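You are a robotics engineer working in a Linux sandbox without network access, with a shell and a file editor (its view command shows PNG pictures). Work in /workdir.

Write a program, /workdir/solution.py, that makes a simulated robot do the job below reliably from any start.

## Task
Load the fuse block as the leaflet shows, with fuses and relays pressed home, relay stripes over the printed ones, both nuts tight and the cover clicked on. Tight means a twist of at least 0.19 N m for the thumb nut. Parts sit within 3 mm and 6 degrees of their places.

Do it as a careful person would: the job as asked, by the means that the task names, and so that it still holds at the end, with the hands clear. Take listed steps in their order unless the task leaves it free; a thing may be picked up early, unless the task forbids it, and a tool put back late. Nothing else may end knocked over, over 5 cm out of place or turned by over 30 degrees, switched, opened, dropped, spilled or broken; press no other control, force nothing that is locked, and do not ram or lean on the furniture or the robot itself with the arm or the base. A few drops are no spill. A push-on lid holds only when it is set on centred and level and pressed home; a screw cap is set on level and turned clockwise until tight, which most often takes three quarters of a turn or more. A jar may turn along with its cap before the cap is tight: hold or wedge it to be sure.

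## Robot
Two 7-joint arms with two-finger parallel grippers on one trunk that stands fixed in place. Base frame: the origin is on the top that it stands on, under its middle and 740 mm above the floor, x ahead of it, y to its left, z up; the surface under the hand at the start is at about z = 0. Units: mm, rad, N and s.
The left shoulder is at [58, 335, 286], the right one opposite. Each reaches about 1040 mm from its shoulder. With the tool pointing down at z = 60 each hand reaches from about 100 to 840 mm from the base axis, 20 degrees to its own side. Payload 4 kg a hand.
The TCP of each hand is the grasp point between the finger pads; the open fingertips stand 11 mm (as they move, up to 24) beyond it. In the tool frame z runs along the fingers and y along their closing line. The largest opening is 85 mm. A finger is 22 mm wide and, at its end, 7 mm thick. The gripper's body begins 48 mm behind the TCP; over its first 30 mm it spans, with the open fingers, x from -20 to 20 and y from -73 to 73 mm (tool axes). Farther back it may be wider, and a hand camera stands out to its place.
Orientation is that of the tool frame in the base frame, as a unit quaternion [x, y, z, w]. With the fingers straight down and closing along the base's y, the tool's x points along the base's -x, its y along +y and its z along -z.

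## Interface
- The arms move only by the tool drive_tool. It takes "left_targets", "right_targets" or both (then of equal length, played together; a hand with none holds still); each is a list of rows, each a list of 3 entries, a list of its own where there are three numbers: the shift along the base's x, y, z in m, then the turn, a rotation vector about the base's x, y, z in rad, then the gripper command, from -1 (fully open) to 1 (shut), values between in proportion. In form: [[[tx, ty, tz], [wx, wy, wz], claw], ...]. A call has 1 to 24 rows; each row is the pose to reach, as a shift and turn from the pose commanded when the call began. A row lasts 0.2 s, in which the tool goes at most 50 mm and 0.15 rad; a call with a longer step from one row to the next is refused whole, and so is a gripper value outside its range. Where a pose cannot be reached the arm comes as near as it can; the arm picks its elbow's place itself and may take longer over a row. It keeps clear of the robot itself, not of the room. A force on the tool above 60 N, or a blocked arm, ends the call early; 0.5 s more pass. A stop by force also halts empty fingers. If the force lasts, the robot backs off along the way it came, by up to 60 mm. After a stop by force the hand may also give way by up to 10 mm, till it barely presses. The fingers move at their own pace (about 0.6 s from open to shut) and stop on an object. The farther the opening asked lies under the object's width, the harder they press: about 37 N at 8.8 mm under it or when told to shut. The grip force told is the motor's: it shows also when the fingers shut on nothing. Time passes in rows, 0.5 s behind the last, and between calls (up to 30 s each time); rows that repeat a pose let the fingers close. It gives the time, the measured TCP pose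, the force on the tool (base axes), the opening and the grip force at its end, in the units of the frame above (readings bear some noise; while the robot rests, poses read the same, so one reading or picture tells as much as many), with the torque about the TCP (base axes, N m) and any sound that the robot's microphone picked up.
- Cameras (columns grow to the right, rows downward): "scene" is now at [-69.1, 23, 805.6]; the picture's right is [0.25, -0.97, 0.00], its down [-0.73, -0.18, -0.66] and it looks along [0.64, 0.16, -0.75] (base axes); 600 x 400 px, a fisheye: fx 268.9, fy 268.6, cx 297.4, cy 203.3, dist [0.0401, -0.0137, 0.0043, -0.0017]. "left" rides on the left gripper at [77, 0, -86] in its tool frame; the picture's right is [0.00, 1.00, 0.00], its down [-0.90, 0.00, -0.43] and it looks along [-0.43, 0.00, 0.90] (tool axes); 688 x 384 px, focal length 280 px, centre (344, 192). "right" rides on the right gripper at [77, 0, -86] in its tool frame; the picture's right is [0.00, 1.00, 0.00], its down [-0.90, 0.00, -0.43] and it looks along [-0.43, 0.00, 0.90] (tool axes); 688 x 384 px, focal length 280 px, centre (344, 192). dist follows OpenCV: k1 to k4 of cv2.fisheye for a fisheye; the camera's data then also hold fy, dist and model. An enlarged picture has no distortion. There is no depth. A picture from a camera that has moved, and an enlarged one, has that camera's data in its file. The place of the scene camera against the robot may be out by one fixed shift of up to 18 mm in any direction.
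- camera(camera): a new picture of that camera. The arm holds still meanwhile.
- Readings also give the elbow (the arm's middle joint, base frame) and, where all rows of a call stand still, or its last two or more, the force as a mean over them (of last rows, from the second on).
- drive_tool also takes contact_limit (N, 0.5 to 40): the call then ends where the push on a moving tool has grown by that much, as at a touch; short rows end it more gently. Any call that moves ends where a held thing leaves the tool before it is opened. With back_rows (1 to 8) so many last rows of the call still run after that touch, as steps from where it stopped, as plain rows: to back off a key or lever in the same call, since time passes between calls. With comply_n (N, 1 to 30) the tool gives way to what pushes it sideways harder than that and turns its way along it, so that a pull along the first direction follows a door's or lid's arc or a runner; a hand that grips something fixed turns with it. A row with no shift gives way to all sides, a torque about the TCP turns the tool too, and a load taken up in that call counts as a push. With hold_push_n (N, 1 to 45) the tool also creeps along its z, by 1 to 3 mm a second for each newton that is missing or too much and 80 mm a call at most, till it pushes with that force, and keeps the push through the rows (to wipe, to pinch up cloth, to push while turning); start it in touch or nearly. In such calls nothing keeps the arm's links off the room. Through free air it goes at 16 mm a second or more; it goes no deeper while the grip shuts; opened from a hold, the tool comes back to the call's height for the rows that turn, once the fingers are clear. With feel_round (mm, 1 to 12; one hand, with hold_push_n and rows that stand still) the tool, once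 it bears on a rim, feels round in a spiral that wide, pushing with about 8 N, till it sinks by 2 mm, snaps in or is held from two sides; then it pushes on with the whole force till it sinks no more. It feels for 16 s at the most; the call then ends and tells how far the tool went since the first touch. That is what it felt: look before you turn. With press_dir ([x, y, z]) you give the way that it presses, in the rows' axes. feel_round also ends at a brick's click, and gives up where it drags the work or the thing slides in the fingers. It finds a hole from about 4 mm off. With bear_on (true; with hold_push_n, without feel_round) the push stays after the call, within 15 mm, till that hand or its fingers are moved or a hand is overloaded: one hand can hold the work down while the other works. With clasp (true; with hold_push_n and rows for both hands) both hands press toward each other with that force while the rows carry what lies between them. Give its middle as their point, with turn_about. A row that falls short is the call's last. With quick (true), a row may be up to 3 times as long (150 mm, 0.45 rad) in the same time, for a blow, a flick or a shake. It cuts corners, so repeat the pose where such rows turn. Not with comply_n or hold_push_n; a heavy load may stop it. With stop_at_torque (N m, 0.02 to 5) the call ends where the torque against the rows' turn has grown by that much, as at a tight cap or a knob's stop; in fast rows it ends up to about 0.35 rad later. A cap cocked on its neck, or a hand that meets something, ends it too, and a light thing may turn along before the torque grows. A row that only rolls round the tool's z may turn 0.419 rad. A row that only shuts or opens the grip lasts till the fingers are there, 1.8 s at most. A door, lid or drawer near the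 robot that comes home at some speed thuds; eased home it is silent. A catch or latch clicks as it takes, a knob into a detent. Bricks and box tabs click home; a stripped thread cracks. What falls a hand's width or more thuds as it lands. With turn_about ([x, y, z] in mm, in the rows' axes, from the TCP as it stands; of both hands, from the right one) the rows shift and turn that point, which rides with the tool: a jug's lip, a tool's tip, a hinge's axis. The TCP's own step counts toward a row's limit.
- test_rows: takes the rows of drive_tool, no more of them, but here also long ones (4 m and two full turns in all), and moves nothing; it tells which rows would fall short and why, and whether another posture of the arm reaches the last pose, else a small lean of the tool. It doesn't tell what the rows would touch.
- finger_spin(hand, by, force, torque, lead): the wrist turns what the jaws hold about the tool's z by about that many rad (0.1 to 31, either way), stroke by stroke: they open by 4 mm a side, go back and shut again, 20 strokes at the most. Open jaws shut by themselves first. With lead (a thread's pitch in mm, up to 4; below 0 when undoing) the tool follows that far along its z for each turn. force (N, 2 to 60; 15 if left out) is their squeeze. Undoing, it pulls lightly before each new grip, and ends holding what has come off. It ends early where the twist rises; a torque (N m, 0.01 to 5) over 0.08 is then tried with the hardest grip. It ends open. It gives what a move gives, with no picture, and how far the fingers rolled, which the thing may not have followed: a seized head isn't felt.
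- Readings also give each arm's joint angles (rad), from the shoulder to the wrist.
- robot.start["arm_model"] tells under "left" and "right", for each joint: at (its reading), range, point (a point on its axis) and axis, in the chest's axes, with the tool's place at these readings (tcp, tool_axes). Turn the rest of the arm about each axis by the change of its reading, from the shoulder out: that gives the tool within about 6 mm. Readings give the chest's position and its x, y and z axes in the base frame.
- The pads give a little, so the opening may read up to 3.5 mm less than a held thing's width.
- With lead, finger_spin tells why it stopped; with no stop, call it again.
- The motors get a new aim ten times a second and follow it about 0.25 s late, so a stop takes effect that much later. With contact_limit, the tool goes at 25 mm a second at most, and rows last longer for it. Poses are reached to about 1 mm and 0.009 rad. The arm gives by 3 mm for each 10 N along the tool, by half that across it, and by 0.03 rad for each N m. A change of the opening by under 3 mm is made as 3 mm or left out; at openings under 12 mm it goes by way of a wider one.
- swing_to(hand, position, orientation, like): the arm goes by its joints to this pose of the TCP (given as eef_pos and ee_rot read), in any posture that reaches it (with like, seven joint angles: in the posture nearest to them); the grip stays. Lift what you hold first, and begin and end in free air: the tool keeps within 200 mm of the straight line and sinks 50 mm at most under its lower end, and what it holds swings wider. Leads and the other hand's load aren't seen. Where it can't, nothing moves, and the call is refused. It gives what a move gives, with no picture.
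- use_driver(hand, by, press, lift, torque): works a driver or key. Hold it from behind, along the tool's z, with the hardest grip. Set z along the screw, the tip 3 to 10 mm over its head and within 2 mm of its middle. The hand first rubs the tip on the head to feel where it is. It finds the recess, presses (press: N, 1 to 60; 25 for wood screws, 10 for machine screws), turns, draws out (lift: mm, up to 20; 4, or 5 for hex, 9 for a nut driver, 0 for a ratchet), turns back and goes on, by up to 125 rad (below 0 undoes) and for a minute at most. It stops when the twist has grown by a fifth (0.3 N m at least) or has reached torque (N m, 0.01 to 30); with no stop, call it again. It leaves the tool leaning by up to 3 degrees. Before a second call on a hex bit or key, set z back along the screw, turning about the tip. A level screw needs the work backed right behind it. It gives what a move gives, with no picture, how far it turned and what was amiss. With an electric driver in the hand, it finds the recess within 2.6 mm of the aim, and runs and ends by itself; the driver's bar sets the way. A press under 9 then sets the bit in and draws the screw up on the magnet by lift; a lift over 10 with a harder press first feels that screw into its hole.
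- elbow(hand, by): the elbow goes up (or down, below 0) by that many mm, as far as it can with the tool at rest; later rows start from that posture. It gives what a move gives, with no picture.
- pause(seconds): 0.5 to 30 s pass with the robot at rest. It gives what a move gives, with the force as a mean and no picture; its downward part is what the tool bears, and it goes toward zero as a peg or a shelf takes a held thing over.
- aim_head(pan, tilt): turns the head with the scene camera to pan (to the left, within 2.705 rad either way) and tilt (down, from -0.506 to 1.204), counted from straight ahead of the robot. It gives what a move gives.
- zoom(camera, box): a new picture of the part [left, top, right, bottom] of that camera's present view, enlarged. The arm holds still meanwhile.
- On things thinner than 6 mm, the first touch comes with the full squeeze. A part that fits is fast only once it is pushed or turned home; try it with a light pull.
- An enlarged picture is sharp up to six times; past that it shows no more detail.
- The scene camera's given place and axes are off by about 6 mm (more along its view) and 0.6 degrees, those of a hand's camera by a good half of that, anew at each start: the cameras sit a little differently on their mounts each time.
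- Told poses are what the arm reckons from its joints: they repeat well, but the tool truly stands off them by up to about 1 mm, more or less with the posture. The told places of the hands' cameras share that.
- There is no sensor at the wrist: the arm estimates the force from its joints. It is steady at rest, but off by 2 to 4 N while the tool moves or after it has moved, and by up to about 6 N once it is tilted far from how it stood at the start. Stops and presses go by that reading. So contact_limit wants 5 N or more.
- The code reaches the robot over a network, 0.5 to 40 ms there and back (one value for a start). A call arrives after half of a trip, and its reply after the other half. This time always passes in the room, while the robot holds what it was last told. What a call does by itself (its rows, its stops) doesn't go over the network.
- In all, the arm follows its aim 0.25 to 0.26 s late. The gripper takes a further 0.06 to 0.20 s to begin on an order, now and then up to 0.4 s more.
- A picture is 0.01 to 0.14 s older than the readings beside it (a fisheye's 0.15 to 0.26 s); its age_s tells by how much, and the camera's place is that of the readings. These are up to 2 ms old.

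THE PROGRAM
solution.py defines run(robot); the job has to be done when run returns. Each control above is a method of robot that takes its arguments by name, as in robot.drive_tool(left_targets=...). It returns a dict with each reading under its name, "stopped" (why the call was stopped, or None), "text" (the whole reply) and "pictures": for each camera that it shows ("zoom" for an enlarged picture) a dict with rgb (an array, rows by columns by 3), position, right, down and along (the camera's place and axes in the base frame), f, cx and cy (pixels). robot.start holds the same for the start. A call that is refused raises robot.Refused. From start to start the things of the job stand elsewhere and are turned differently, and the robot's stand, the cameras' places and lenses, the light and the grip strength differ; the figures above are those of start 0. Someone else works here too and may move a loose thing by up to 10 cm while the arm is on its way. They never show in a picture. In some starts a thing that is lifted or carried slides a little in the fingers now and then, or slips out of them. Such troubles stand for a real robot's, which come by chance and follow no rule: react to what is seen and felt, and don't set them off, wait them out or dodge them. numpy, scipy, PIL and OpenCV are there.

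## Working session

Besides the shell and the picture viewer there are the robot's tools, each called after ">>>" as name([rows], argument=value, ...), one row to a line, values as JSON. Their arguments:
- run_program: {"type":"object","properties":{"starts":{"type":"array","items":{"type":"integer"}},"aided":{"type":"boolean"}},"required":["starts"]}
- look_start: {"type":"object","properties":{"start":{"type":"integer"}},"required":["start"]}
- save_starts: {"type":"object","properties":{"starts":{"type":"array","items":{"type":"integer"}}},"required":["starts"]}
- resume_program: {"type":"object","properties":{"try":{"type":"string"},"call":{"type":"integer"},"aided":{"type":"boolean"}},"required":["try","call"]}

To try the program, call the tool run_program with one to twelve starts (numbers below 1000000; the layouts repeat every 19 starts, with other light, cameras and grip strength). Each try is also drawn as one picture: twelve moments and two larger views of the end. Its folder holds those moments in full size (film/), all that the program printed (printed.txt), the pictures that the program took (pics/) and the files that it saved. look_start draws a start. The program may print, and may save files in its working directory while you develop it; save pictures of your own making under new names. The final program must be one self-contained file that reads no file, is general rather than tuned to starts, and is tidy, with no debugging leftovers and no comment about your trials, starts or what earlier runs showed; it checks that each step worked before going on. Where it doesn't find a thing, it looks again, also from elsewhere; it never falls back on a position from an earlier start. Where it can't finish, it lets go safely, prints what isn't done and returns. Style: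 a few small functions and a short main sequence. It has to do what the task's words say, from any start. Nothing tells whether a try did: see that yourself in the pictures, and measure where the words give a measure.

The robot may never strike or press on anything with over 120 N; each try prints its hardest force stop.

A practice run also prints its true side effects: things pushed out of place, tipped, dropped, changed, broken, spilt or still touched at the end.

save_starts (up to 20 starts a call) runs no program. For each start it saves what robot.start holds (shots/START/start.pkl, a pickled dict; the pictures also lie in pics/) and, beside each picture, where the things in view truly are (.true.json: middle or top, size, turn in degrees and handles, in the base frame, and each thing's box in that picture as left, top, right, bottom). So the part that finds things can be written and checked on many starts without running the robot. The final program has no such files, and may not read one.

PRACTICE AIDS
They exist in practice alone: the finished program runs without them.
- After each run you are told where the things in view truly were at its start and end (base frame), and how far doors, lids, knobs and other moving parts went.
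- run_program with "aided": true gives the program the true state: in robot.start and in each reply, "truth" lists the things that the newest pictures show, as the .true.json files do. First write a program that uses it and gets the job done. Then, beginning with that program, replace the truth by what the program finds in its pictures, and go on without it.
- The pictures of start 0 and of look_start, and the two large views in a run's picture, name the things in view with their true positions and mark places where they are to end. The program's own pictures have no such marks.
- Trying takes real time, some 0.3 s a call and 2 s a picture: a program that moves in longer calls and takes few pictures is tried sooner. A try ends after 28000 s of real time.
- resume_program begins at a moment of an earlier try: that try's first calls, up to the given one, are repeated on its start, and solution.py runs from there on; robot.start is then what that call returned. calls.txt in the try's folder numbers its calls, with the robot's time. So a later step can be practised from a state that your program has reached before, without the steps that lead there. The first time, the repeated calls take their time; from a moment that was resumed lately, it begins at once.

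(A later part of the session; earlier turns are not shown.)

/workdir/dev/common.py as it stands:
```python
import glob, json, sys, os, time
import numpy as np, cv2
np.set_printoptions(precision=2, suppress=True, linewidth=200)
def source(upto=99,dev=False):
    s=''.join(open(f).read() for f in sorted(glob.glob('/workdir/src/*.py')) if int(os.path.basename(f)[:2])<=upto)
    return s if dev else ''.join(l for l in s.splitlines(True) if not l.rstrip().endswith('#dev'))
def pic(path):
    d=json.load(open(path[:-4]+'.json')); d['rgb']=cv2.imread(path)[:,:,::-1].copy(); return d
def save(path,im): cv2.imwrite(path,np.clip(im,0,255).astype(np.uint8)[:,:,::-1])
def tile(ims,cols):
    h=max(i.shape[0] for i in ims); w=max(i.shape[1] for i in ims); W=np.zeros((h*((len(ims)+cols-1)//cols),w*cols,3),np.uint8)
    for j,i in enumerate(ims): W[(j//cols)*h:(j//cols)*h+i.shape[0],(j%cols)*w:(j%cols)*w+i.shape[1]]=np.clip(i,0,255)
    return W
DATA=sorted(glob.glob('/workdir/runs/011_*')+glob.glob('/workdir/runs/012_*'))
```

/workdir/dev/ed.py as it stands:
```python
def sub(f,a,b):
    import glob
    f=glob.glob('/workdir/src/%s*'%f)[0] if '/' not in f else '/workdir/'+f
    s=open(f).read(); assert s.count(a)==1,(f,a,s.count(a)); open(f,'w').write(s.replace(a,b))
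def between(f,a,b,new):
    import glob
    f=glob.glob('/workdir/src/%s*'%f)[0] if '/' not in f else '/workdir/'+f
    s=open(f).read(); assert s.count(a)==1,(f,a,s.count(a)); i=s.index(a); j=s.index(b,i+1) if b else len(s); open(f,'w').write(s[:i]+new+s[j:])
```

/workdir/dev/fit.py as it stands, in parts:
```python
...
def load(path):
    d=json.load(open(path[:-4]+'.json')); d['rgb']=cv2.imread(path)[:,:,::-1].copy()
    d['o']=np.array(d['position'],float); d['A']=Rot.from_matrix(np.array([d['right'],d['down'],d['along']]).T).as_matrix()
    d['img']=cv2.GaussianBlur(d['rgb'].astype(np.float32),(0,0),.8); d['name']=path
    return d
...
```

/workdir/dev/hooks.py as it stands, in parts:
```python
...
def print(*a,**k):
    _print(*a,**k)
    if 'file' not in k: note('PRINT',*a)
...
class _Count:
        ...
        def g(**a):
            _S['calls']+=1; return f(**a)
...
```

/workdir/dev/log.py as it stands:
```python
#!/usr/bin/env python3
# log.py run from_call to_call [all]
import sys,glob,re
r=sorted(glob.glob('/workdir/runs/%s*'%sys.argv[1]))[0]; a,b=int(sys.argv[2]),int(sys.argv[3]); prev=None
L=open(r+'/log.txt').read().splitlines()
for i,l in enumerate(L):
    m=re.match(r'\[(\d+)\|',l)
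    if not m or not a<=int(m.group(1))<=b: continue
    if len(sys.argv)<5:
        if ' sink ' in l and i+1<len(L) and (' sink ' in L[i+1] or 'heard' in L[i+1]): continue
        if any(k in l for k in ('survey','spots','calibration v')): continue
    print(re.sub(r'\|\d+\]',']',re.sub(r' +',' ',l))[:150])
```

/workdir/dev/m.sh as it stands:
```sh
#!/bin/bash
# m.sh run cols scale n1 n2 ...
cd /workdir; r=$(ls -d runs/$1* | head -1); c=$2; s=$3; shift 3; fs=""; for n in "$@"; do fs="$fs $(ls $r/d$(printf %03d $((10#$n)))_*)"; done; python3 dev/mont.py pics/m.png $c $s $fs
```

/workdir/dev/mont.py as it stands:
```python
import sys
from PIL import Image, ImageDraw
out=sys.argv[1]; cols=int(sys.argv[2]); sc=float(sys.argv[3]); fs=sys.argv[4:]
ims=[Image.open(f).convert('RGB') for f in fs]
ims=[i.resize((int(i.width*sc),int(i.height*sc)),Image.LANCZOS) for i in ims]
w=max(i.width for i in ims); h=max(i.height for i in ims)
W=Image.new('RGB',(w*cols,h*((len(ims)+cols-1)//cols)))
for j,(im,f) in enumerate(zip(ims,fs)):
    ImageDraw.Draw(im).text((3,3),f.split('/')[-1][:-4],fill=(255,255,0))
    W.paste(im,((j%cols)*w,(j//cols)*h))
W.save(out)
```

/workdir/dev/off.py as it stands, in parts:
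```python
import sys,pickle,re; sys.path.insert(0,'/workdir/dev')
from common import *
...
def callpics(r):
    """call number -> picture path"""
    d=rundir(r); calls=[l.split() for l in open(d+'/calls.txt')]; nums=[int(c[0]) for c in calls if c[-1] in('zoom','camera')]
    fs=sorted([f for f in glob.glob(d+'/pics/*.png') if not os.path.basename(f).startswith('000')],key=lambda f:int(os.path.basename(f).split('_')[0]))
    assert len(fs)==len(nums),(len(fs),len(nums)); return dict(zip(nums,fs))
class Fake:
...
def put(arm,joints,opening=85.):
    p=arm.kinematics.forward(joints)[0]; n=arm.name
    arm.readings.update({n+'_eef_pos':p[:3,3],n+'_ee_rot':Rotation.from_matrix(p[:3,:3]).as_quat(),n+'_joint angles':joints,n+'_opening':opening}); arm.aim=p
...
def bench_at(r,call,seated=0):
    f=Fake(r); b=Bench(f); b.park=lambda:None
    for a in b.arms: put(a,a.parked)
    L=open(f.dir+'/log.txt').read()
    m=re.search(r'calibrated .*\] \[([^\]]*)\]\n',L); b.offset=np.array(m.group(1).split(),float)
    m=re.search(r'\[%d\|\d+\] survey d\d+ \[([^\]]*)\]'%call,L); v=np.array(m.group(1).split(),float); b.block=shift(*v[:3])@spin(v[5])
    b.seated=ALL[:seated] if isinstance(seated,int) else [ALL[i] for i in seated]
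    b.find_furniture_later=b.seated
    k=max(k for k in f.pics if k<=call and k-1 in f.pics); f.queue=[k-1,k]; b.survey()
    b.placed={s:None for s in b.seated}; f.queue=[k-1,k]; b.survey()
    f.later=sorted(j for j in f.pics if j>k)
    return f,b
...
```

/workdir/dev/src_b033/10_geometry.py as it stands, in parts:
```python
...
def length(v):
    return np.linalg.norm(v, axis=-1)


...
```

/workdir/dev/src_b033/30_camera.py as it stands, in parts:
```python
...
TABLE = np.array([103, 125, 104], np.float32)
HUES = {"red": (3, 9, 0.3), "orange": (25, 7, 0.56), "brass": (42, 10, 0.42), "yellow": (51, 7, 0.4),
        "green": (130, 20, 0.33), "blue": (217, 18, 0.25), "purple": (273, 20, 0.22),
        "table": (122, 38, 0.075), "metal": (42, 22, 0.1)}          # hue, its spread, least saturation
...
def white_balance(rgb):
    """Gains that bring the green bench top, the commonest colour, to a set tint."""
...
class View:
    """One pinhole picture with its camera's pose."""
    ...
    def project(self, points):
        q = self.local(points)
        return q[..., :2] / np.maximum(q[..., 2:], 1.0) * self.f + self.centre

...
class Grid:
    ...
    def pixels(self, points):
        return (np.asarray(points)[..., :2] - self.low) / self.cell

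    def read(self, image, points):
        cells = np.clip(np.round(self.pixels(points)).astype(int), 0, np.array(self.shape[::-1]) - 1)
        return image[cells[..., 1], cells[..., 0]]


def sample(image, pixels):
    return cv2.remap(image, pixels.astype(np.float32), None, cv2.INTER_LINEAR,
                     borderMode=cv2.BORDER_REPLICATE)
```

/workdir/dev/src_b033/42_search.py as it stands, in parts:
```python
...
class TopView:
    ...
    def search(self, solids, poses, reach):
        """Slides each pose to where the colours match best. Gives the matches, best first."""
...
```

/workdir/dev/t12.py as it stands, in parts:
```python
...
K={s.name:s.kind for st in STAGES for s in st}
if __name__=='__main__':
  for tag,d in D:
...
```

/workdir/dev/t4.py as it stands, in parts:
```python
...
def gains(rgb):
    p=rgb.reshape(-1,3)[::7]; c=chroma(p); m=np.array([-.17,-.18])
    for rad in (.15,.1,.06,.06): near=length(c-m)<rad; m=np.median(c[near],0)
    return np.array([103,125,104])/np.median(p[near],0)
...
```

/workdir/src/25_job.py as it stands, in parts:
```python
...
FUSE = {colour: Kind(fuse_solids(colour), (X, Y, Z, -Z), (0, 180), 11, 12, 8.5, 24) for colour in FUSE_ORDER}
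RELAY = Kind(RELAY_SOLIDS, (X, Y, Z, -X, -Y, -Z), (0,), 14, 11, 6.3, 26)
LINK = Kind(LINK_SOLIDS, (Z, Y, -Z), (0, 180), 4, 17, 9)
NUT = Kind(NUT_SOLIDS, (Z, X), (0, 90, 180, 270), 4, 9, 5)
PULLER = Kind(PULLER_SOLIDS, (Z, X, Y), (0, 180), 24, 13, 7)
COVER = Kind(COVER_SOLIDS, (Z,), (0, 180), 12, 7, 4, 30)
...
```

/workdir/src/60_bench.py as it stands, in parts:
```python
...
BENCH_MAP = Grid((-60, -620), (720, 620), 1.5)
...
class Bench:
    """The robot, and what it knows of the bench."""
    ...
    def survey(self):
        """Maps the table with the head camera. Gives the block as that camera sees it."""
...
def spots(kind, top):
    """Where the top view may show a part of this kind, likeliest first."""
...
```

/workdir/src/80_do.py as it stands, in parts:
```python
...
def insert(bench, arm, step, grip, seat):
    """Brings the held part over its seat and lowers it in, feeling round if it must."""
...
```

View /workdir/pics/m.png

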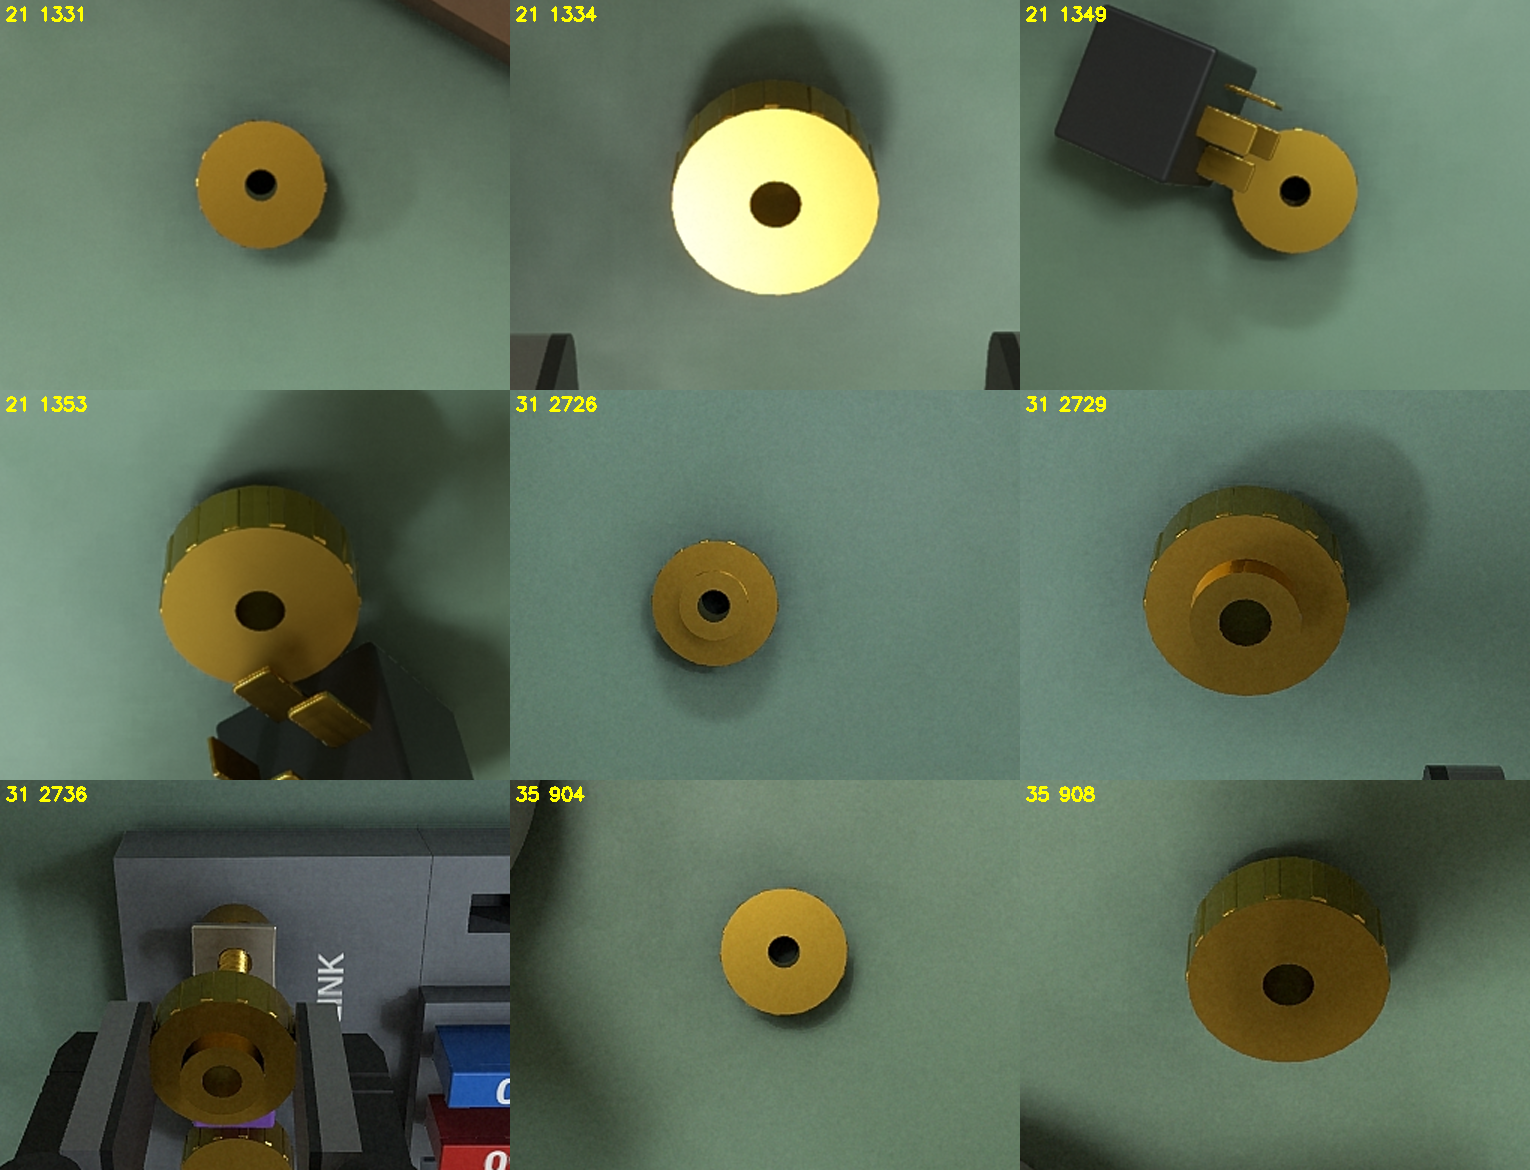

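```bash
cd /workdir; cat > dev/sight.py <<'P'
import sys,re,glob,collections
out=collections.defaultdict(list)
for r in sorted(glob.glob('/workdir/runs/%s*'%sys.argv[1])):
  L=open(r+'/log.txt').read().splitlines()
  for i,l in enumerate(L):
    if '] examine' not in l: continue
    w=l.split(); q=float(w[4]); share=float(w[-2]); lev=w[-1]
    nxt=[m for m in L[i+1:] if 'PLAN' in m or 'PRINT' in m]
    name=nxt[0].split('] ')[1].split(' ',1)[1]; kind=[k for k in('puller','link','fuse','relay','nut','cover') if k in name.split(':')[0][:16]]
    if not kind: continue
    used='PLAN' in L[i+1]
    bad=used and len(nxt)>1 and 'PRINT' in nxt[1] and any(k in nxt[1] for k in('no longer there','missed','came down')) and 'block' not in nxt[1]
    out[kind[0],'bad' if bad else 'good' if used else 'unused'].append((round(q*share,2),'%s/%s:%.2f*%.2f%s'%(r[-2:],w[2][1:],q,share,'' if lev=='0' else '^'+lev)))
for k in sorted(out):
    v=sorted(out[k])
    if k[1]=='good': print(k,len(v),'median',v[len(v)//2][0],*[x[1] for x in v[:8]])
    else: print(k,len(v),*[x[1] for x in v[::-1][:14]])
P
python3 dev/sight.py 033
```

```text
('cover', 'good') 12 median 0.6 35/224:0.89*0.57 27/353:0.87*0.62 24/265:0.73*0.76 29/401:0.82*0.70 28/336:0.94*0.62 36/341:0.94*0.62 33/219:0.78*0.77 31/420:0.81*0.78
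('fuse', 'bad') 14 35/042:0.98*0.86 24/051:0.98*0.86 37/029:0.98*0.84 36/014:0.98*0.82 32/095:0.98*0.80 32/116:0.98*0.80 32/101:0.97*0.79 32/098:0.98*0.78 29/064:0.92*0.83 32/107:0.98*0.78 32/110:0.96*0.78 32/104:0.97*0.77 35/067:0.97*0.76 32/041:0.97*0.68
('fuse', 'good') 139 median 0.8 30/059:0.95*0.41 33/072:0.95*0.43 21/079:0.95*0.44 27/041:0.90*0.49 37/013:0.98*0.47 35/013:0.99*0.50 37/088:0.97*0.51 29/149:0.88*0.58
('fuse', 'unused') 312 29/063:0.97*0.85 35/021:0.98*0.77 27/098:0.94*0.28 27/133:0.42*0.55^9 27/092:0.95*0.23 36/118:0.38*0.53^9 27/189:0.99*0.20 36/221:0.37*0.52^9 36/192:0.37*0.52^9 36/178:0.36*0.53^9 28/065:0.41*0.46^9 28/057:0.38*0.50^9 27/173:0.43*0.44^22 27/157:0.41*0.46^9
('link', 'bad') 2 37/143:0.89*0.69 37/140:0.87*0.70
('link', 'good') 15 median 0.6 28/237:0.84*0.46 32/151:0.63*0.63 27/266:0.88*0.49 24/176:0.77*0.62 29/316:0.92*0.57 21/210:0.88*0.62 31/327:0.80*0.70 30/122:0.90*0.67
('link', 'unused') 1 37/146:0.85*0.69
('nut', 'bad') 7 21/250:0.83*0.79 31/410:0.72*0.47^9 31/388:0.66*0.51^9 21/273:0.70*0.38 21/276:0.66*0.40^9 21/270:0.65*0.40^9 21/267:0.68*0.38
('nut', 'good') 33 median 0.83 24/215:0.79*0.83 24/212:0.83*0.82 21/220:0.89*0.82 21/256:0.90*0.81 24/185:0.87*0.84 33/181:0.87*0.85 21/253:0.91*0.83 31/367:0.94*0.82
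('nut', 'unused') 49 31/382:0.66*0.50 31/407:0.64*0.51^9 31/393:0.65*0.50^9 31/385:0.64*0.51 31/397:0.59*0.46^9 21/279:0.68*0.37 31/402:0.62*0.39^9 31/399:0.60*0.41^9 31/403:0.72*0.30^9 31/394:0.56*0.37^9 31/409:0.58*0.35^9 31/395:0.70*0.27^9 31/387:0.62*0.29^9 31/391:0.61*0.27^9
('puller', 'bad') 17 37/234:0.68*0.85 36/327:0.71*0.80 29/392:0.72*0.75 29/389:0.68*0.75 29/383:0.69*0.74 29/377:0.70*0.72 29/386:0.69*0.71 29/395:0.69*0.68 28/315:0.63*0.73 28/312:0.61*0.73 29/398:0.67*0.65 29/380:0.67*0.62 28/327:0.57*0.75 28/306:0.56*0.70
('puller', 'good') 15 median 0.54 33/208:0.58*0.67 27/346:0.66*0.61 24/258:0.68*0.64 32/214:0.69*0.68 24/242:0.71*0.68 21/281:0.73*0.70 36/333:0.65*0.79 31/413:0.81*0.67
('puller', 'unused') 31 28/318:0.49*0.71 24/245:0.44*0.72 24/251:0.45*0.69 28/323:0.30*0.74^22 28/324:0.26*0.69 28/322:0.24*0.58^22 24/252:0.36*0.26^9 28/321:0.46*0.20^22 28/325:0.53*0.15^9 24/249:0.42*0.17^22 24/246:0.25*0.29 27/343:0.32*0.14 27/342:0.44*0.12^9 27/336:0.30*0.16^22
('relay', 'bad') 15 31/108:0.81*0.85 28/215:0.74*0.83 28/212:0.72*0.84 28/218:0.67*0.83 24/153:0.62*0.72 21/144:0.54*0.62 21/207:0.54*0.59 21/147:0.55*0.58 21/153:0.51*0.58 21/150:0.51*0.59 21/180:0.52*0.56 27/263:0.57*0.47 27/246:0.57*0.48 27/239:0.55*0.48
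('relay', 'good') 58 median 0.61 24/150:0.56*0.65 24/156:0.61*0.75 28/201:0.66*0.74 28/204:0.65*0.80 31/104:0.64*0.82 36/234:0.74*0.70 27/222:0.74*0.71 33/109:0.72*0.74
('relay', 'unused') 281 28/200:0.71*0.81 21/132:0.50*0.59 21/110:0.51*0.58 21/183:0.49*0.59 21/121:0.49*0.60 21/197:0.46*0.61 21/167:0.46*0.60 21/156:0.47*0.59 27/238:0.49*0.45 31/232:0.43*0.38 31/261:0.54*0.26 31/239:0.44*0.31 31/315:0.44*0.29 31/238:0.45*0.29
```

```bash
cd /workdir; python3 dev/log.py 033_start27 373 920 all | grep -E "examine|spots|PRINT|PLAN" | cut -c1-130 | head -60
```

```text
[373] PRINT yellow fuse 5: the part does not go in
[388] spots 170@402,-422 126@303,-474 116@396,-417 97@301,-470 55@292,-407 43@295,-411
[391] examine d064 q 0.33 at [ 377.5 -399.1 15. ] up [0. 1. 0.] 24.23 0.087305374 0
[394] examine d065 q 0.03 at [ 289.5 -449.6 24. ] up [0. 1. 0.] -88.22 -0.3042028 9
[397] examine d066 q 0.04 at [ 288.7 -399.9 36.7] up [0. 1. 0.] -97.45 -0.35237375 22
[400] spots 174@412,-393 134@403,-393 91@303,-391 82@303,-453 59@294,-450 59@294,-397
[403] examine d067 q 0.0 at [ 411.5 -370. 15. ] up [0. 1. 0.] -89.8 -0.4059855 0
[406] examine d068 q 0.04 at [ 292.4 -382.6 24.1] up [0. 1. 0.] -106.89 -0.45262897 9
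[409] examine d069 q 0.1 at [ 288.8 -456.4 23.2] up [0. 1. 0.] -136.35 -0.55791515 9
[414] spots
[420] spots
[423] spots
[431] spots 195@406,-418 127@403,-415 88@304,-472 81@307,-478 60@198,-463 60@298,-409
[437] examine d070 q 0.37 at [ 191.6 -449.1 15. ] up [0. 1. 0.] 83.18 0.3922703 0
[440] spots 28@278,-397
[443] examine d071 q 0.07 at [ 290.8 -396.5 36.3] up [0. 1. 0.] -44.82 -0.1631471 22
[446] spots 80@271,-424 79@265,-436 62@377,-410 60@172,-472 58@370,-427 55@176,-467
[449] examine d072 q 0.27 at [ 287.2 -453.6 31. ] up [0. 0. 1.] 164.33 0.49798417 9
[452] examine d073 q 0.04 at [ 400.7 -406. 15. ] up [0. 1. 0.] -146.65 -0.56731206 0
[455] examine d074 q 0.4 at [ 199.2 -448.1 26.3] up [0. 1. 0.] 116.69 0.3868871 9
[458] examine d075 q 0.03 at [ 382.6 -403.8 15. ] up [0. 1. 0.] -78.49 -0.34964135 0
[462] spots
[468] spots
[471] spots
[471] PRINT yellow fuse 5: the part is not in sight
[477] spots 170@402,-422 125@303,-474 115@396,-417 95@301,-471 55@292,-407 43@295,-411
[480] examine d077 q 0.06 at [ 379.4 -400.9 15. ] up [0. 1. 0.] -31.23 -0.10923667 0
[483] examine d078 q 0.05 at [ 291. -446.2 36.7] up [0. 1. 0.] -103.18 -0.33133608 22
[486] examine d079 q 0.05 at [ 290.2 -400. 37.2] up [0. 1. 0.] -153.78 -0.54805195 22
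[489] spots 131@414,-394 111@391,-399 96@303,-391 83@303,-453 59@294,-450 58@294,-397
[492] examine d080 q 0.0 at [ 414. -372.5 15. ] up [0. 1. 0.] -96.15 -0.4220048 0
[495] examine d081 q 0.31 at [ 381. -400.5 15. ] up [0. 1. 0.] 14.63 0.06241942 0
[498] examine d082 q 0.4 at [ 287.7 -400.9 23.9] up [0. 1. 0.] 25.09 0.08835838 9
[501] examine d083 q 0.17 at [ 287. -454. 23.2] up [0. 1. 0.] -51.83 -0.21810876 9
[507] spots
[513] spots
[516] spots
[524] spots 191@408,-419 126@403,-415 83@312,-482 80@304,-472 63@198,-463 61@298,-409
[530] examine d084 q 0.41 at [ 192.3 -448.9 34.7] up [0. 1. 0.] 104.52 0.4185153 22
[533] spots 30@278,-397
[536] examine d085 q 0.05 at [ 286.5 -376.4 11.2] up [-0. -0. -1.] -156.05 -0.7060878 0
[539] spots 75@175,-467 65@274,-421 56@269,-436 45@377,-410 37@371,-430
[543] examine d086 q 0.38 at [ 198.3 -449.2 25.3] up [0. 1. 0.] 112.99 0.37789205 9
[546] examine d087 q 0.11 at [ 283. -444.1 15. ] up [0. 1. 0.] -68.94 -0.27056816 0
[549] examine d088 q 0.14 at [ 287.1 -444. 15. ] up [0. 1. 0.] -139.91 -0.48747864 0
[552] examine d089 q 0.35 at [ 379. -399.2 36.2] up [0. 1. 0.] 71.68 0.25653544 22
[555] examine d090 q 0.4 at [ 378.8 -396.4 34.6] up [0. 1. 0.] 99.35 0.39418012 22
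[559] spots
[565] spots
[568] spots
[568] PRINT yellow fuse 5: the part is not in sight
[574] spots 114@31,241
[579] examine d092 q 0.95 at [ 31. 238.2 4.6] up [1. 0. 0.] 147.41 0.23333907 0
[583] spots
[589] spots
[595] spots
[598] spots
[606] spots
[612] spots
[615] spots
```

```bash
cd /workdir; python3 - <<'P'
import json
d=json.load(open('/workdir/shots/8/pics/000_scene.true.json')) if __import__('os').path.exists('/workdir/shots/8/pics/000_scene.true.json') else None
import glob; print(glob.glob('/workdir/shots/8/*')+glob.glob('/workdir/shots/8/pics/*'))
P
ls runs/033_start27 | grep -v "^d[0-9]"; ls runs/033_start27/d* | grep survey | head -12
```

```text
['/workdir/shots/8/start.pkl', '/workdir/shots/8/pics', '/workdir/shots/8/pics/000_scene.png', '/workdir/shots/8/pics/000_left.json', '/workdir/shots/8/pics/000_left.png', '/workdir/shots/8/pics/000_scene.json', '/workdir/shots/8/pics/000_scene.true.json', '/workdir/shots/8/pics/000_right.true.json', '/workdir/shots/8/pics/000_right.png', '/workdir/shots/8/pics/000_left.true.json', '/workdir/shots/8/pics/000_right.json']
calls.txt
film
film.png
log.txt
pics
printed.txt
solution.py
runs/033_start27/d001_survey.jpg
runs/033_start27/d002_survey.jpg
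runs/033_start27/d010_survey.jpg
runs/033_start27/d018_survey.jpg
runs/033_start27/d022_survey.jpg
runs/033_start27/d030_survey.jpg
runs/033_start27/d040_survey.jpg
runs/033_start27/d043_survey.jpg
runs/033_start27/d063_survey.jpg
runs/033_start27/d076_survey.jpg
runs/033_start27/d091_survey.jpg
runs/033_start27/d093_survey.jpg
```

```bash
cd /workdir; R=runs/033_start27; python3 dev/mont.py pics/m.png 2 1 $R/d002_survey.jpg $R/d063_survey.jpg $R/d092_* $R/d098_*; ls $R/pics | head -8; python3 - <<'P'
import json
d=json.load(open('/workdir/shots/8/pics/000_scene.true.json'))
for t in (d if isinstance(d,list) else d.get('things',d)): print(str(t)[:110])
P
```

```text
000_left.json
000_left.png
000_right.json
000_right.png
000_scene.json
000_scene.png
002_scene.json
002_scene.png
{'name': 'fuse block', 'centre': [277.0, 38.0, 23.0], 'size': [224.0, 112.0, 45.0], 'yaw': -94.0, 'tilt': 0, '
{'name': 'main fuse link', 'centre': [68.0, -171.0, 8.0], 'size': [68.0, 18.0, 15.0], 'yaw': 74.0, 'tilt': 0, 
{'name': 'fuse puller', 'centre': [295.0, -228.0, 19.0], 'size': [12.0, 18.0, 38.0], 'yaw': 51.0, 'tilt': 0, '
{'name': 'yellow fuse', 'centre': [411.0, 210.0, 5.0], 'size': [9.0, 30.0, 35.0], 'yaw': -159.0, 'tilt': 89, '
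{'name': 'red fuse', 'centre': [109.0, 198.0, 5.0], 'size': [9.0, 30.0, 35.0], 'yaw': -2.0, 'tilt': 89, 'foot_
{'name': 'green fuse', 'centre': [157.0, 308.0, 5.0], 'size': [9.0, 30.0, 35.0], 'yaw': 116.0, 'tilt': 89, 'fo
{'name': 'blue fuse', 'centre': [408.0, 145.0, 5.0], 'size': [9.0, 30.0, 35.0], 'yaw': -125.0, 'tilt': 89, 'fo
{'name': 'yellow fuse', 'centre': [224.0, 352.0, 5.0], 'size': [9.0, 30.0, 35.0], 'yaw': -81.0, 'tilt': 89, 'f
{'name': 'orange fuse', 'centre': [36.0, 242.0, 5.0], 'size': [9.0, 30.0, 35.0], 'yaw': 41.0, 'tilt': 89, 'foo
{'name': 'green fuse', 'centre': [284.0, 377.0, 5.0], 'size': [9.0, 30.0, 35.0], 'yaw': -17.0, 'tilt': 89, 'fo
{'name': 'red fuse', 'centre': [136.0, 130.0, 5.0], 'size': [9.0, 30.0, 35.0], 'yaw': -47.0, 'tilt': 89, 'foot
{'name': 'blue fuse', 'centre': [361.0, 349.0, 5.0], 'size': [9.0, 30.0, 35.0], 'yaw': 3.0, 'tilt': 89, 'foot_
{'name': 'relay', 'centre': [170.0, 28.0, 14.0], 'size': [28.0, 28.0, 38.0], 'yaw': -161.0, 'tilt': 90, 'foot_
{'name': 'relay', 'centre': [122.0, -41.0, 14.0], 'size': [28.0, 28.0, 38.0], 'yaw': -95.0, 'tilt': 90, 'foot_
{'name': 'relay', 'centre': [423.0, -154.0, 14.0], 'size': [28.0, 28.0, 38.0], 'yaw': -153.0, 'tilt': 90, 'foo
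{'name': 'thumb nut', 'centre': [347.0, -335.0, 7.0], 'size': [26.0, 26.0, 14.0], 'yaw': 36.0, 'tilt': 0, 'foo
```

View /workdir/pics/m.png

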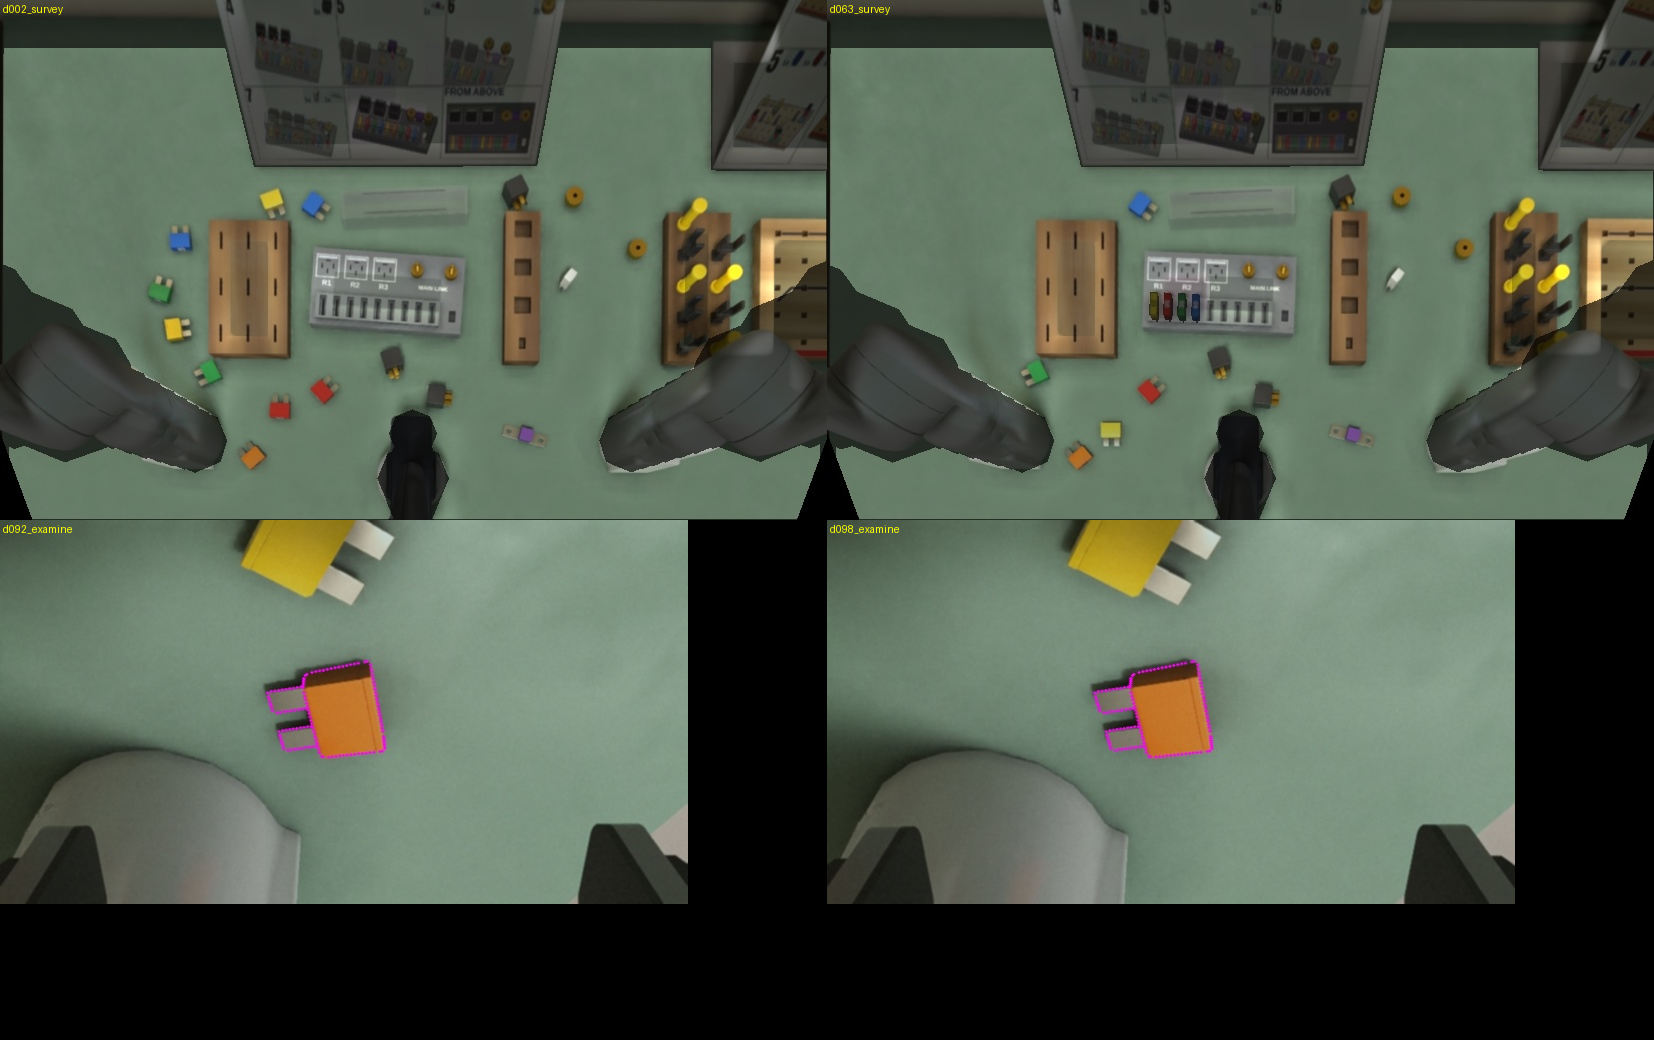

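```bash
cd /workdir; ls runs | tr '\n' ' '; echo; head -8 runs/033_start27/calls.txt; head -8 runs/011_start0/calls.txt; python3 - <<'P'
import json
d=json.load(open('/workdir/shots/8/pics/000_scene.true.json'))
print(d[3]); print([t['name'] for t in d])
P
```

```text
002_start1 003_start0 004_start0 005_start1 005_start2 005_start3 005_start4 005_start5 005_start6 006_start0 007_start0 008_start0 009_start0 010_start0 011_start19 012_start12 012_start14 012_start15 012_start17 012_start2 012_start3 012_start7 012_start9 013_start0 014_start0 015_start0 016_start0 017_start0 018_start0 019_start0 020_start0 021_start0 022_start0 023_start4 024_start0 025_start0 026_start0 027_start1 027_start3 027_start6 028_start1 028_start3 028_start6 028_start7 029_start1 030_start1 030_start7 031_start1 032_start1 033_start21 033_start24 033_start27 033_start28 033_start29 033_start30 033_start31 033_start32 033_start33 033_start35 033_start36 033_start37 034_start29 035_start29 036_start24 037_start31 038_start33 039_start33 040_start29 
1 1.3 s aim_head
2 1.3 s camera
3 4.1 s swing_to
4 6.7 s swing_to
5 9.3 s swing_to
6 12.0 s swing_to
7 12.7 s drive_tool
8 15.0 s swing_tohead: cannot open 'runs/011_start0/calls.txt' for reading: No such file or directory
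Traceback (most recent call last):
  File "<stdin>", line 3, in <module>
KeyError: 3
```

```bash
cd /workdir; cat > dev/col.py <<'P'
# colours of the fuses as the head sees them, over all recorded first surveys
import sys; sys.path.insert(0,'/workdir/dev')
from off import *
def truth(layout):
    d=json.load(open('/workdir/shots/%d/pics/000_scene.true.json'%layout)); return d['things'] if 'things' in d else d
def first_survey(r):
    f=Fake(r); b=Bench(f); b.park=lambda:None
    for a in b.arms: put(a,a.parked)
    L=open(f.dir+'/log.txt').read(); m=re.search(r'calibrated .*\] \[([^\]]*)\]\n',L); b.offset=np.array(m.group(1).split(),float)
    ks=sorted(f.pics)[1:3]; f.queue=list(ks); b.survey(); return f,b
RUNS=[os.path.basename(r) for r in sorted(glob.glob('/workdir/runs/02[78]_*')+glob.glob('/workdir/runs/033_*'))]
if __name__=='__main__':
  for r in RUNS:
    try: f,b=first_survey(r)
    except Exception as e: print(r,repr(e)); continue
    out={}
    for t in truth(f.layout):
        c=t['name'].split()[0]; c={'thumb':'brass'}.get(c,c)
        if c in HUES:
            p=np.array(t['centre'],float); cell=BENCH_MAP.pixels(p).round().astype(int); w=b.top.rgb[cell[1]-9:cell[1]+10,cell[0]-9:cell[0]+10].reshape(-1,1,3)
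            hsv=cv2.cvtColor(w,cv2.COLOR_RGB2HSV)[:,0]; far=length((w/w.sum(2,keepdims=True))[:,0]-TABLE/TABLE.sum()); k=np.argsort(-far)[20:90]
            m=cv2.cvtColor(np.median(w[k],0)[None],cv2.COLOR_RGB2HSV)[0,0]
            if b.top.seen[cell[1],cell[0]]: out.setdefault(c,[]).append('%d/%.2f'%(m[0],m[1]))
    print(r[4:],b.gains.round(2),*['%s:%s'%(k[:2],','.join(v)) for k,v in sorted(out.items())])
P
python3 dev/col.py
```

```text
027_start1 AttributeError("'NoneType' object has no attribute 'group'")
027_start3 AttributeError("'NoneType' object has no attribute 'group'")
start6 [0.96 0.94 0.91] bl:215/0.76,215/0.73 br:39/0.80 gr:130/0.61,128/0.59 or:28/0.86 re:3/0.78,3/0.78 ye:48/0.87,47/0.86
start1 [1.26 1.26 1.24] bl:216/0.74,216/0.74 br:40/0.81 gr:128/0.59,129/0.60 or:26/0.88 re:2/0.79,2/0.77 ye:48/0.90,47/0.87
start3 [1.05 1.13 1.22] bl:216/0.71,215/0.72 br:41/0.82 gr:128/0.59,129/0.59 or:27/0.86 re:4/0.81,4/0.80 ye:51/0.81,51/0.80
start6 [0.96 0.94 0.91] bl:215/0.76,215/0.73 br:39/0.80 gr:130/0.61,128/0.58 or:28/0.86 re:3/0.78,3/0.78 ye:48/0.87,47/0.86
start7 [1.2  1.18 1.13] bl:215/0.74,216/0.74 br:39/0.81 gr:131/0.62,129/0.60 or:25/0.86 re:3/0.79,3/0.81 ye:49/0.90,47/0.87
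start21 [1.11 1.15 1.17] bl:215/0.76,214/0.74 br:40/0.82 gr:129/0.57,130/0.63 or:26/0.86 re:3/0.78,4/0.78 ye:47/0.86,48/0.84
start24 [1.01 1.01 0.99] bl:215/0.74,214/0.72 br:39/0.81 gr:129/0.60,129/0.59 or:27/0.86 re:4/0.78,3/0.77 ye:49/0.87,50/0.86
start27 [0.88 0.92 0.95] bl:215/0.71,216/0.71 br:40/0.82 gr:131/0.64,125/0.53 or:30/0.81 re:4/0.79,4/0.78 ye:52/0.77,47/0.82
start28 [1.04 1.04 1.05] bl:214/0.70,216/0.71 br:40/0.82 gr:129/0.59,130/0.61 or:26/0.83 re:4/0.78,3/0.76 ye:51/0.77,51/0.78
start29 [0.83 0.85 0.84] bl:215/0.71,214/0.71 br:41/0.79 gr:130/0.62,130/0.58 or:28/0.82 re:4/0.78,4/0.75 ye:59/0.69,48/0.83
start30 [0.94 0.93 0.94] bl:215/0.72,216/0.71 br:41/0.79 gr:129/0.59,131/0.59 or:26/0.85 re:4/0.78,4/0.78 ye:48/0.85,48/0.83
start31 [1.26 1.19 1.14] bl:216/0.73,216/0.74 br:39/0.81,39/0.81 gr:32/0.50,130/0.60 or:25/0.88 re:3/0.81,3/0.78 ye:47/0.85,47/0.87
start32 [1.11 1.1  1.05] bl:216/0.73,216/0.72 br:39/0.82 gr:130/0.61,130/0.58 or:25/0.89 re:4/0.74,3/0.80 ye:48/0.85,48/0.88
start33 [0.89 0.93 0.95] bl:215/0.70,216/0.69 br:40/0.81,39/0.81 gr:130/0.59,129/0.59 or:28/0.87 re:4/0.79,4/0.77 ye:50/0.83,48/0.86
start35 [1.06 1.04 1.08] bl:216/0.73,216/0.73 br:39/0.82 gr:129/0.59,128/0.59 or:27/0.91 re:3/0.79,3/0.79 ye:48/0.87,49/0.89
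start36 [1.12 1.07 1.04] bl:215/0.76,216/0.72 br:41/0.78,39/0.81 gr:128/0.58,130/0.61 or:26/0.86 re:4/0.78,3/0.81 ye:48/0.87,47/0.86
start37 [0.93 0.93 0.92] bl:213/0.70,215/0.72 br:40/0.79,39/0.81 gr:129/0.59,130/0.61 or:28/0.89 re:3/0.76,3/0.77 ye:49/0.88,48/0.85
```

```bash
cd /workdir; cat > dev/col2.py <<'P'
import sys; sys.path.insert(0,'/workdir/dev')
from off import *
out={}
for r in sorted(glob.glob('/workdir/runs/033_*')):
  L=open(r+'/log.txt').read().splitlines(); P=callpics(os.path.basename(r)); g={n:white_balance(pic(r+'/pics/000_%s.png'%n)['rgb']) for n in('left','right')}
  for i,l in enumerate(L):
    if '] examine' not in l and '] pick' not in l: continue
    w=l.split(); q=float(w[4]); c=int(l[1:].split('|')[0])
    if q<.85: continue
    nxt=[m for m in (L[i+1:] if 'examine' in l else L[:i][::-1]) if 'PLAN' in m or 'PRINT' in m][0].split('] ')[1].split()[1]; nxt={'nut':'brass','main':'purple'}.get(nxt,nxt)
    if nxt not in HUES: continue
    at=np.array(re.search(r'at \[([^\]]*)\]',l).group(1).split(),float); k=max(k for k in P if k<=c); p=pic(P[k])
    v=View(p,g['left' if 'left' in str(p.get('camera',P[k])) else 'right']); px=v.project(at+(0,0,4)+np.array([(x,y,0) for x in range(-8,9,2) for y in range(-8,9,2)]))
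    m=cv2.cvtColor(np.median(sample(v.rgb,px[None])[0],0)[None,None],cv2.COLOR_RGB2HSV)[0,0]
    out.setdefault(nxt,[]).append((m[0] if m[0]<330 else m[0]-360,m[1],m[2],r[-2:]))
for k,v in out.items():
    v.sort(); print(k,len(v),'hue',*['%d(%s)'%(x[0],x[3]) for x in v[:4]+[v[len(v)//2]]+v[-5:]],'sat',*['%.2f(%s,h%d)'%(x[1],x[3],x[0]) for x in sorted(v,key=lambda x:x[1])[:5]])
P
python3 dev/col2.py; ls runs/033_start27/pics | sed -n 10,20p
```

```text
yellow 41 hue 44(32) 44(32) 45(32) 45(32) 48(37) 57(27) 59(27) 62(27) 120(29) 151(36) sat 0.01(36,h151) 0.16(29,h120) 0.46(21,h46) 0.57(27,h62) 0.61(21,h47)
red 44 hue 0(36) 1(36) 2(35) 2(36) 3(30) 4(29) 4(32) 5(32) 7(29) 11(29) sat 0.14(29,h11) 0.19(29,h7) 0.24(36,h0) 0.34(36,h1) 0.61(37,h2)
green 65 hue 123(21) 125(27) 125(27) 125(27) 129(24) 132(35) 133(31) 134(30) 135(27) 136(27) sat 0.26(35,h128) 0.27(27,h125) 0.28(27,h125) 0.28(27,h127) 0.28(27,h126)
blue 66 hue 213(29) 213(29) 214(29) 214(24) 216(30) 218(36) 218(21) 218(31) 218(30) 219(36) sat 0.53(28,h218) 0.55(31,h218) 0.58(21,h218) 0.59(36,h219) 0.59(36,h218)
orange 24 hue 22(35) 23(32) 24(31) 24(35) 26(37) 27(30) 27(35) 28(29) 29(27) 29(27) sat 0.65(35,h22) 0.76(37,h26) 0.78(27,h29) 0.78(27,h29) 0.79(35,h26)
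purple 15 hue 257(27) 262(37) 267(37) 270(29) 272(37) 273(33) 273(33) 274(21) 275(30) 326(37) sat 0.20(37,h262) 0.28(37,h326) 0.31(37,h267) 0.46(29,h270) 0.48(30,h275)
brass 31 hue 38(32) 39(37) 40(32) 40(35) 41(33) 42(29) 43(21) 43(21) 61(28) 69(29) sat 0.22(29,h69) 0.35(28,h61) 0.73(36,h42) 0.74(24,h42) 0.74(35,h42)
014_zoom.png
015_zoom.json
015_zoom.png
020_zoom.json
020_zoom.png
024_zoom.json
024_zoom.png
028_zoom.json
028_zoom.png
031_zoom.json
031_zoom.png
```

```bash
cd /workdir; PYTHONPATH=dev python3 - <<'P'
from ed import *
sub('30','''"orange": (25, 7, 0.56), "brass": (42, 10, 0.42), "yellow": (51, 7, 0.4),
        "green": (130, 20, 0.33)''','''"orange": (27, 8.5, 0.56), "brass": (41, 9, 0.42), "yellow": (55, 12, 0.4),
        "green": (130, 20, 0.31)''')
P
cat > dev/t19.py <<'P'
# are all parts among the head's spots?
import sys; sys.path.insert(0,'/workdir/dev')
import col, off
from col import *
KINDS={**{c+' fuse':k for c,k in FUSE.items()},'relay':RELAY,'main fuse link':LINK,'thumb nut':NUT,'fuse puller':PULLER}
off.note=lambda *a:None
for r in RUNS[2:]:
    f,b=first_survey(r); T=truth(f.layout); out=[]
    for name in sorted({t['name'] for t in T}):
        kind=KINDS.get(name) or (COVER if 'cover' in name else None)
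        if kind is None: continue
        S=spots(kind,b.top); ts=[np.array(t['centre'])*(1,1,0) for t in T if t['name']==name]
        ranks=[next((i for i,s in enumerate(S) if length(s-t)<25),None) for t in ts]
        if None in ranks or max(ranks)>=len(ts): out.append('%s %s%s'%(name,ranks,[t[:2].tolist() for t,k in zip(ts,ranks) if k is None] or ''))
    print(r,len([t for t in T if t['name'] in KINDS]),*out)
P
python3 dev/t19.py; dev/m.sh 033_start29 2 0.7 83 2
```

```text
027_start6 15 relay [0, 4, 1] thumb nut [1]
028_start1 15 thumb nut [1] yellow fuse [0, 2]
028_start3 15 yellow fuse [2, 0]
028_start6 15 relay [0, 3, 1] thumb nut [2]
028_start7 15 blue fuse [0, 2] yellow fuse [2, 0]
033_start21 15 thumb nut [1]
033_start24 15 relay [3, 0, 2] thumb nut [1]
033_start27 15 relay [4, 1, 0] thumb nut [1]
033_start28 15 fuse puller [3] relay [0, 2, 3]
033_start29 15 yellow fuse [2, 0]
033_start30 15 thumb nut [1]
033_start31 15
033_start32 15 fuse puller [1] thumb nut [1] yellow fuse [0, 3]
033_start33 15 green fuse [2, 0]
033_start35 15
033_start36 15 green fuse [0, 2]
033_start37 15
```

```bash
cd /workdir; python3 dev/log.py 033_start31 395 450 all | grep -E "survey|examine|spots|PRINT|PLAN" | cut -c1-130 | head; R=runs/033_start31; python3 dev/mont.py pics/m.png 2 0.9 runs/033_start29/d083_* $R/d002_survey.jpg
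```

```text
[403] survey d071 [320.1 45.8 0. 0. 0. -86.9] cpu 23.9
[403] spots
[406] spots
[412] spots
[417] spots
[420] spots
[428] spots
[431] spots
[437] spots
[440] spots
```

View /workdir/pics/m.png

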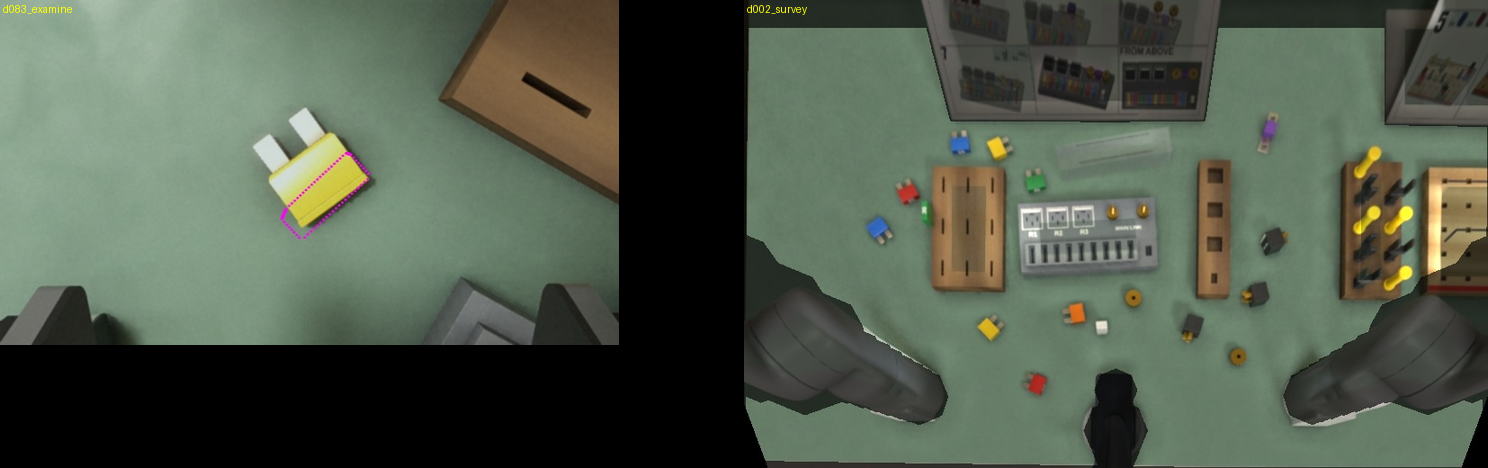

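```bash
cd /workdir; python3 - <<'P'
import sys; sys.path.insert(0,'/workdir/dev')
import json,glob
for L in range(19):
    seen={}
    for f in glob.glob('/workdir/shots/%d/pics/*.true.json'%L):
        d=json.load(open(f))
        for t in d['things']: seen[t['name'],tuple(t['centre'])]=t
    out=[]
    for t in seen.values():
        n=t['name']; z=t['centre'][2]; tl=t['tilt']
        if n.endswith(' fuse') and (abs(z-5)>1 or abs(tl-89)>3) or n=='relay' and (abs(z-14)>1 or abs(tl-90)>3) or n=='thumb nut' and (z!=7 or tl>2) or n=='fuse puller' and (z!=19 or tl>2) or 'link' in n and (z!=8 or tl>2) or 'cover' in n and tl>2:
            out.append('%s %s yaw %d tilt %d'%(n,[int(v) for v in t['centre']],t['yaw'],tl))
    print(L,*out,sep=' | ')
P
```

```text
0
1
2 | relay [123, -258, 19] yaw -82 tilt 106
3
4
5
6
7
8
9
10
11
12 | green fuse [343, 302, 26] yaw -90 tilt 6
13
14 | relay [379, -227, 16] yaw 25 tilt 96
15
16
17
18
```

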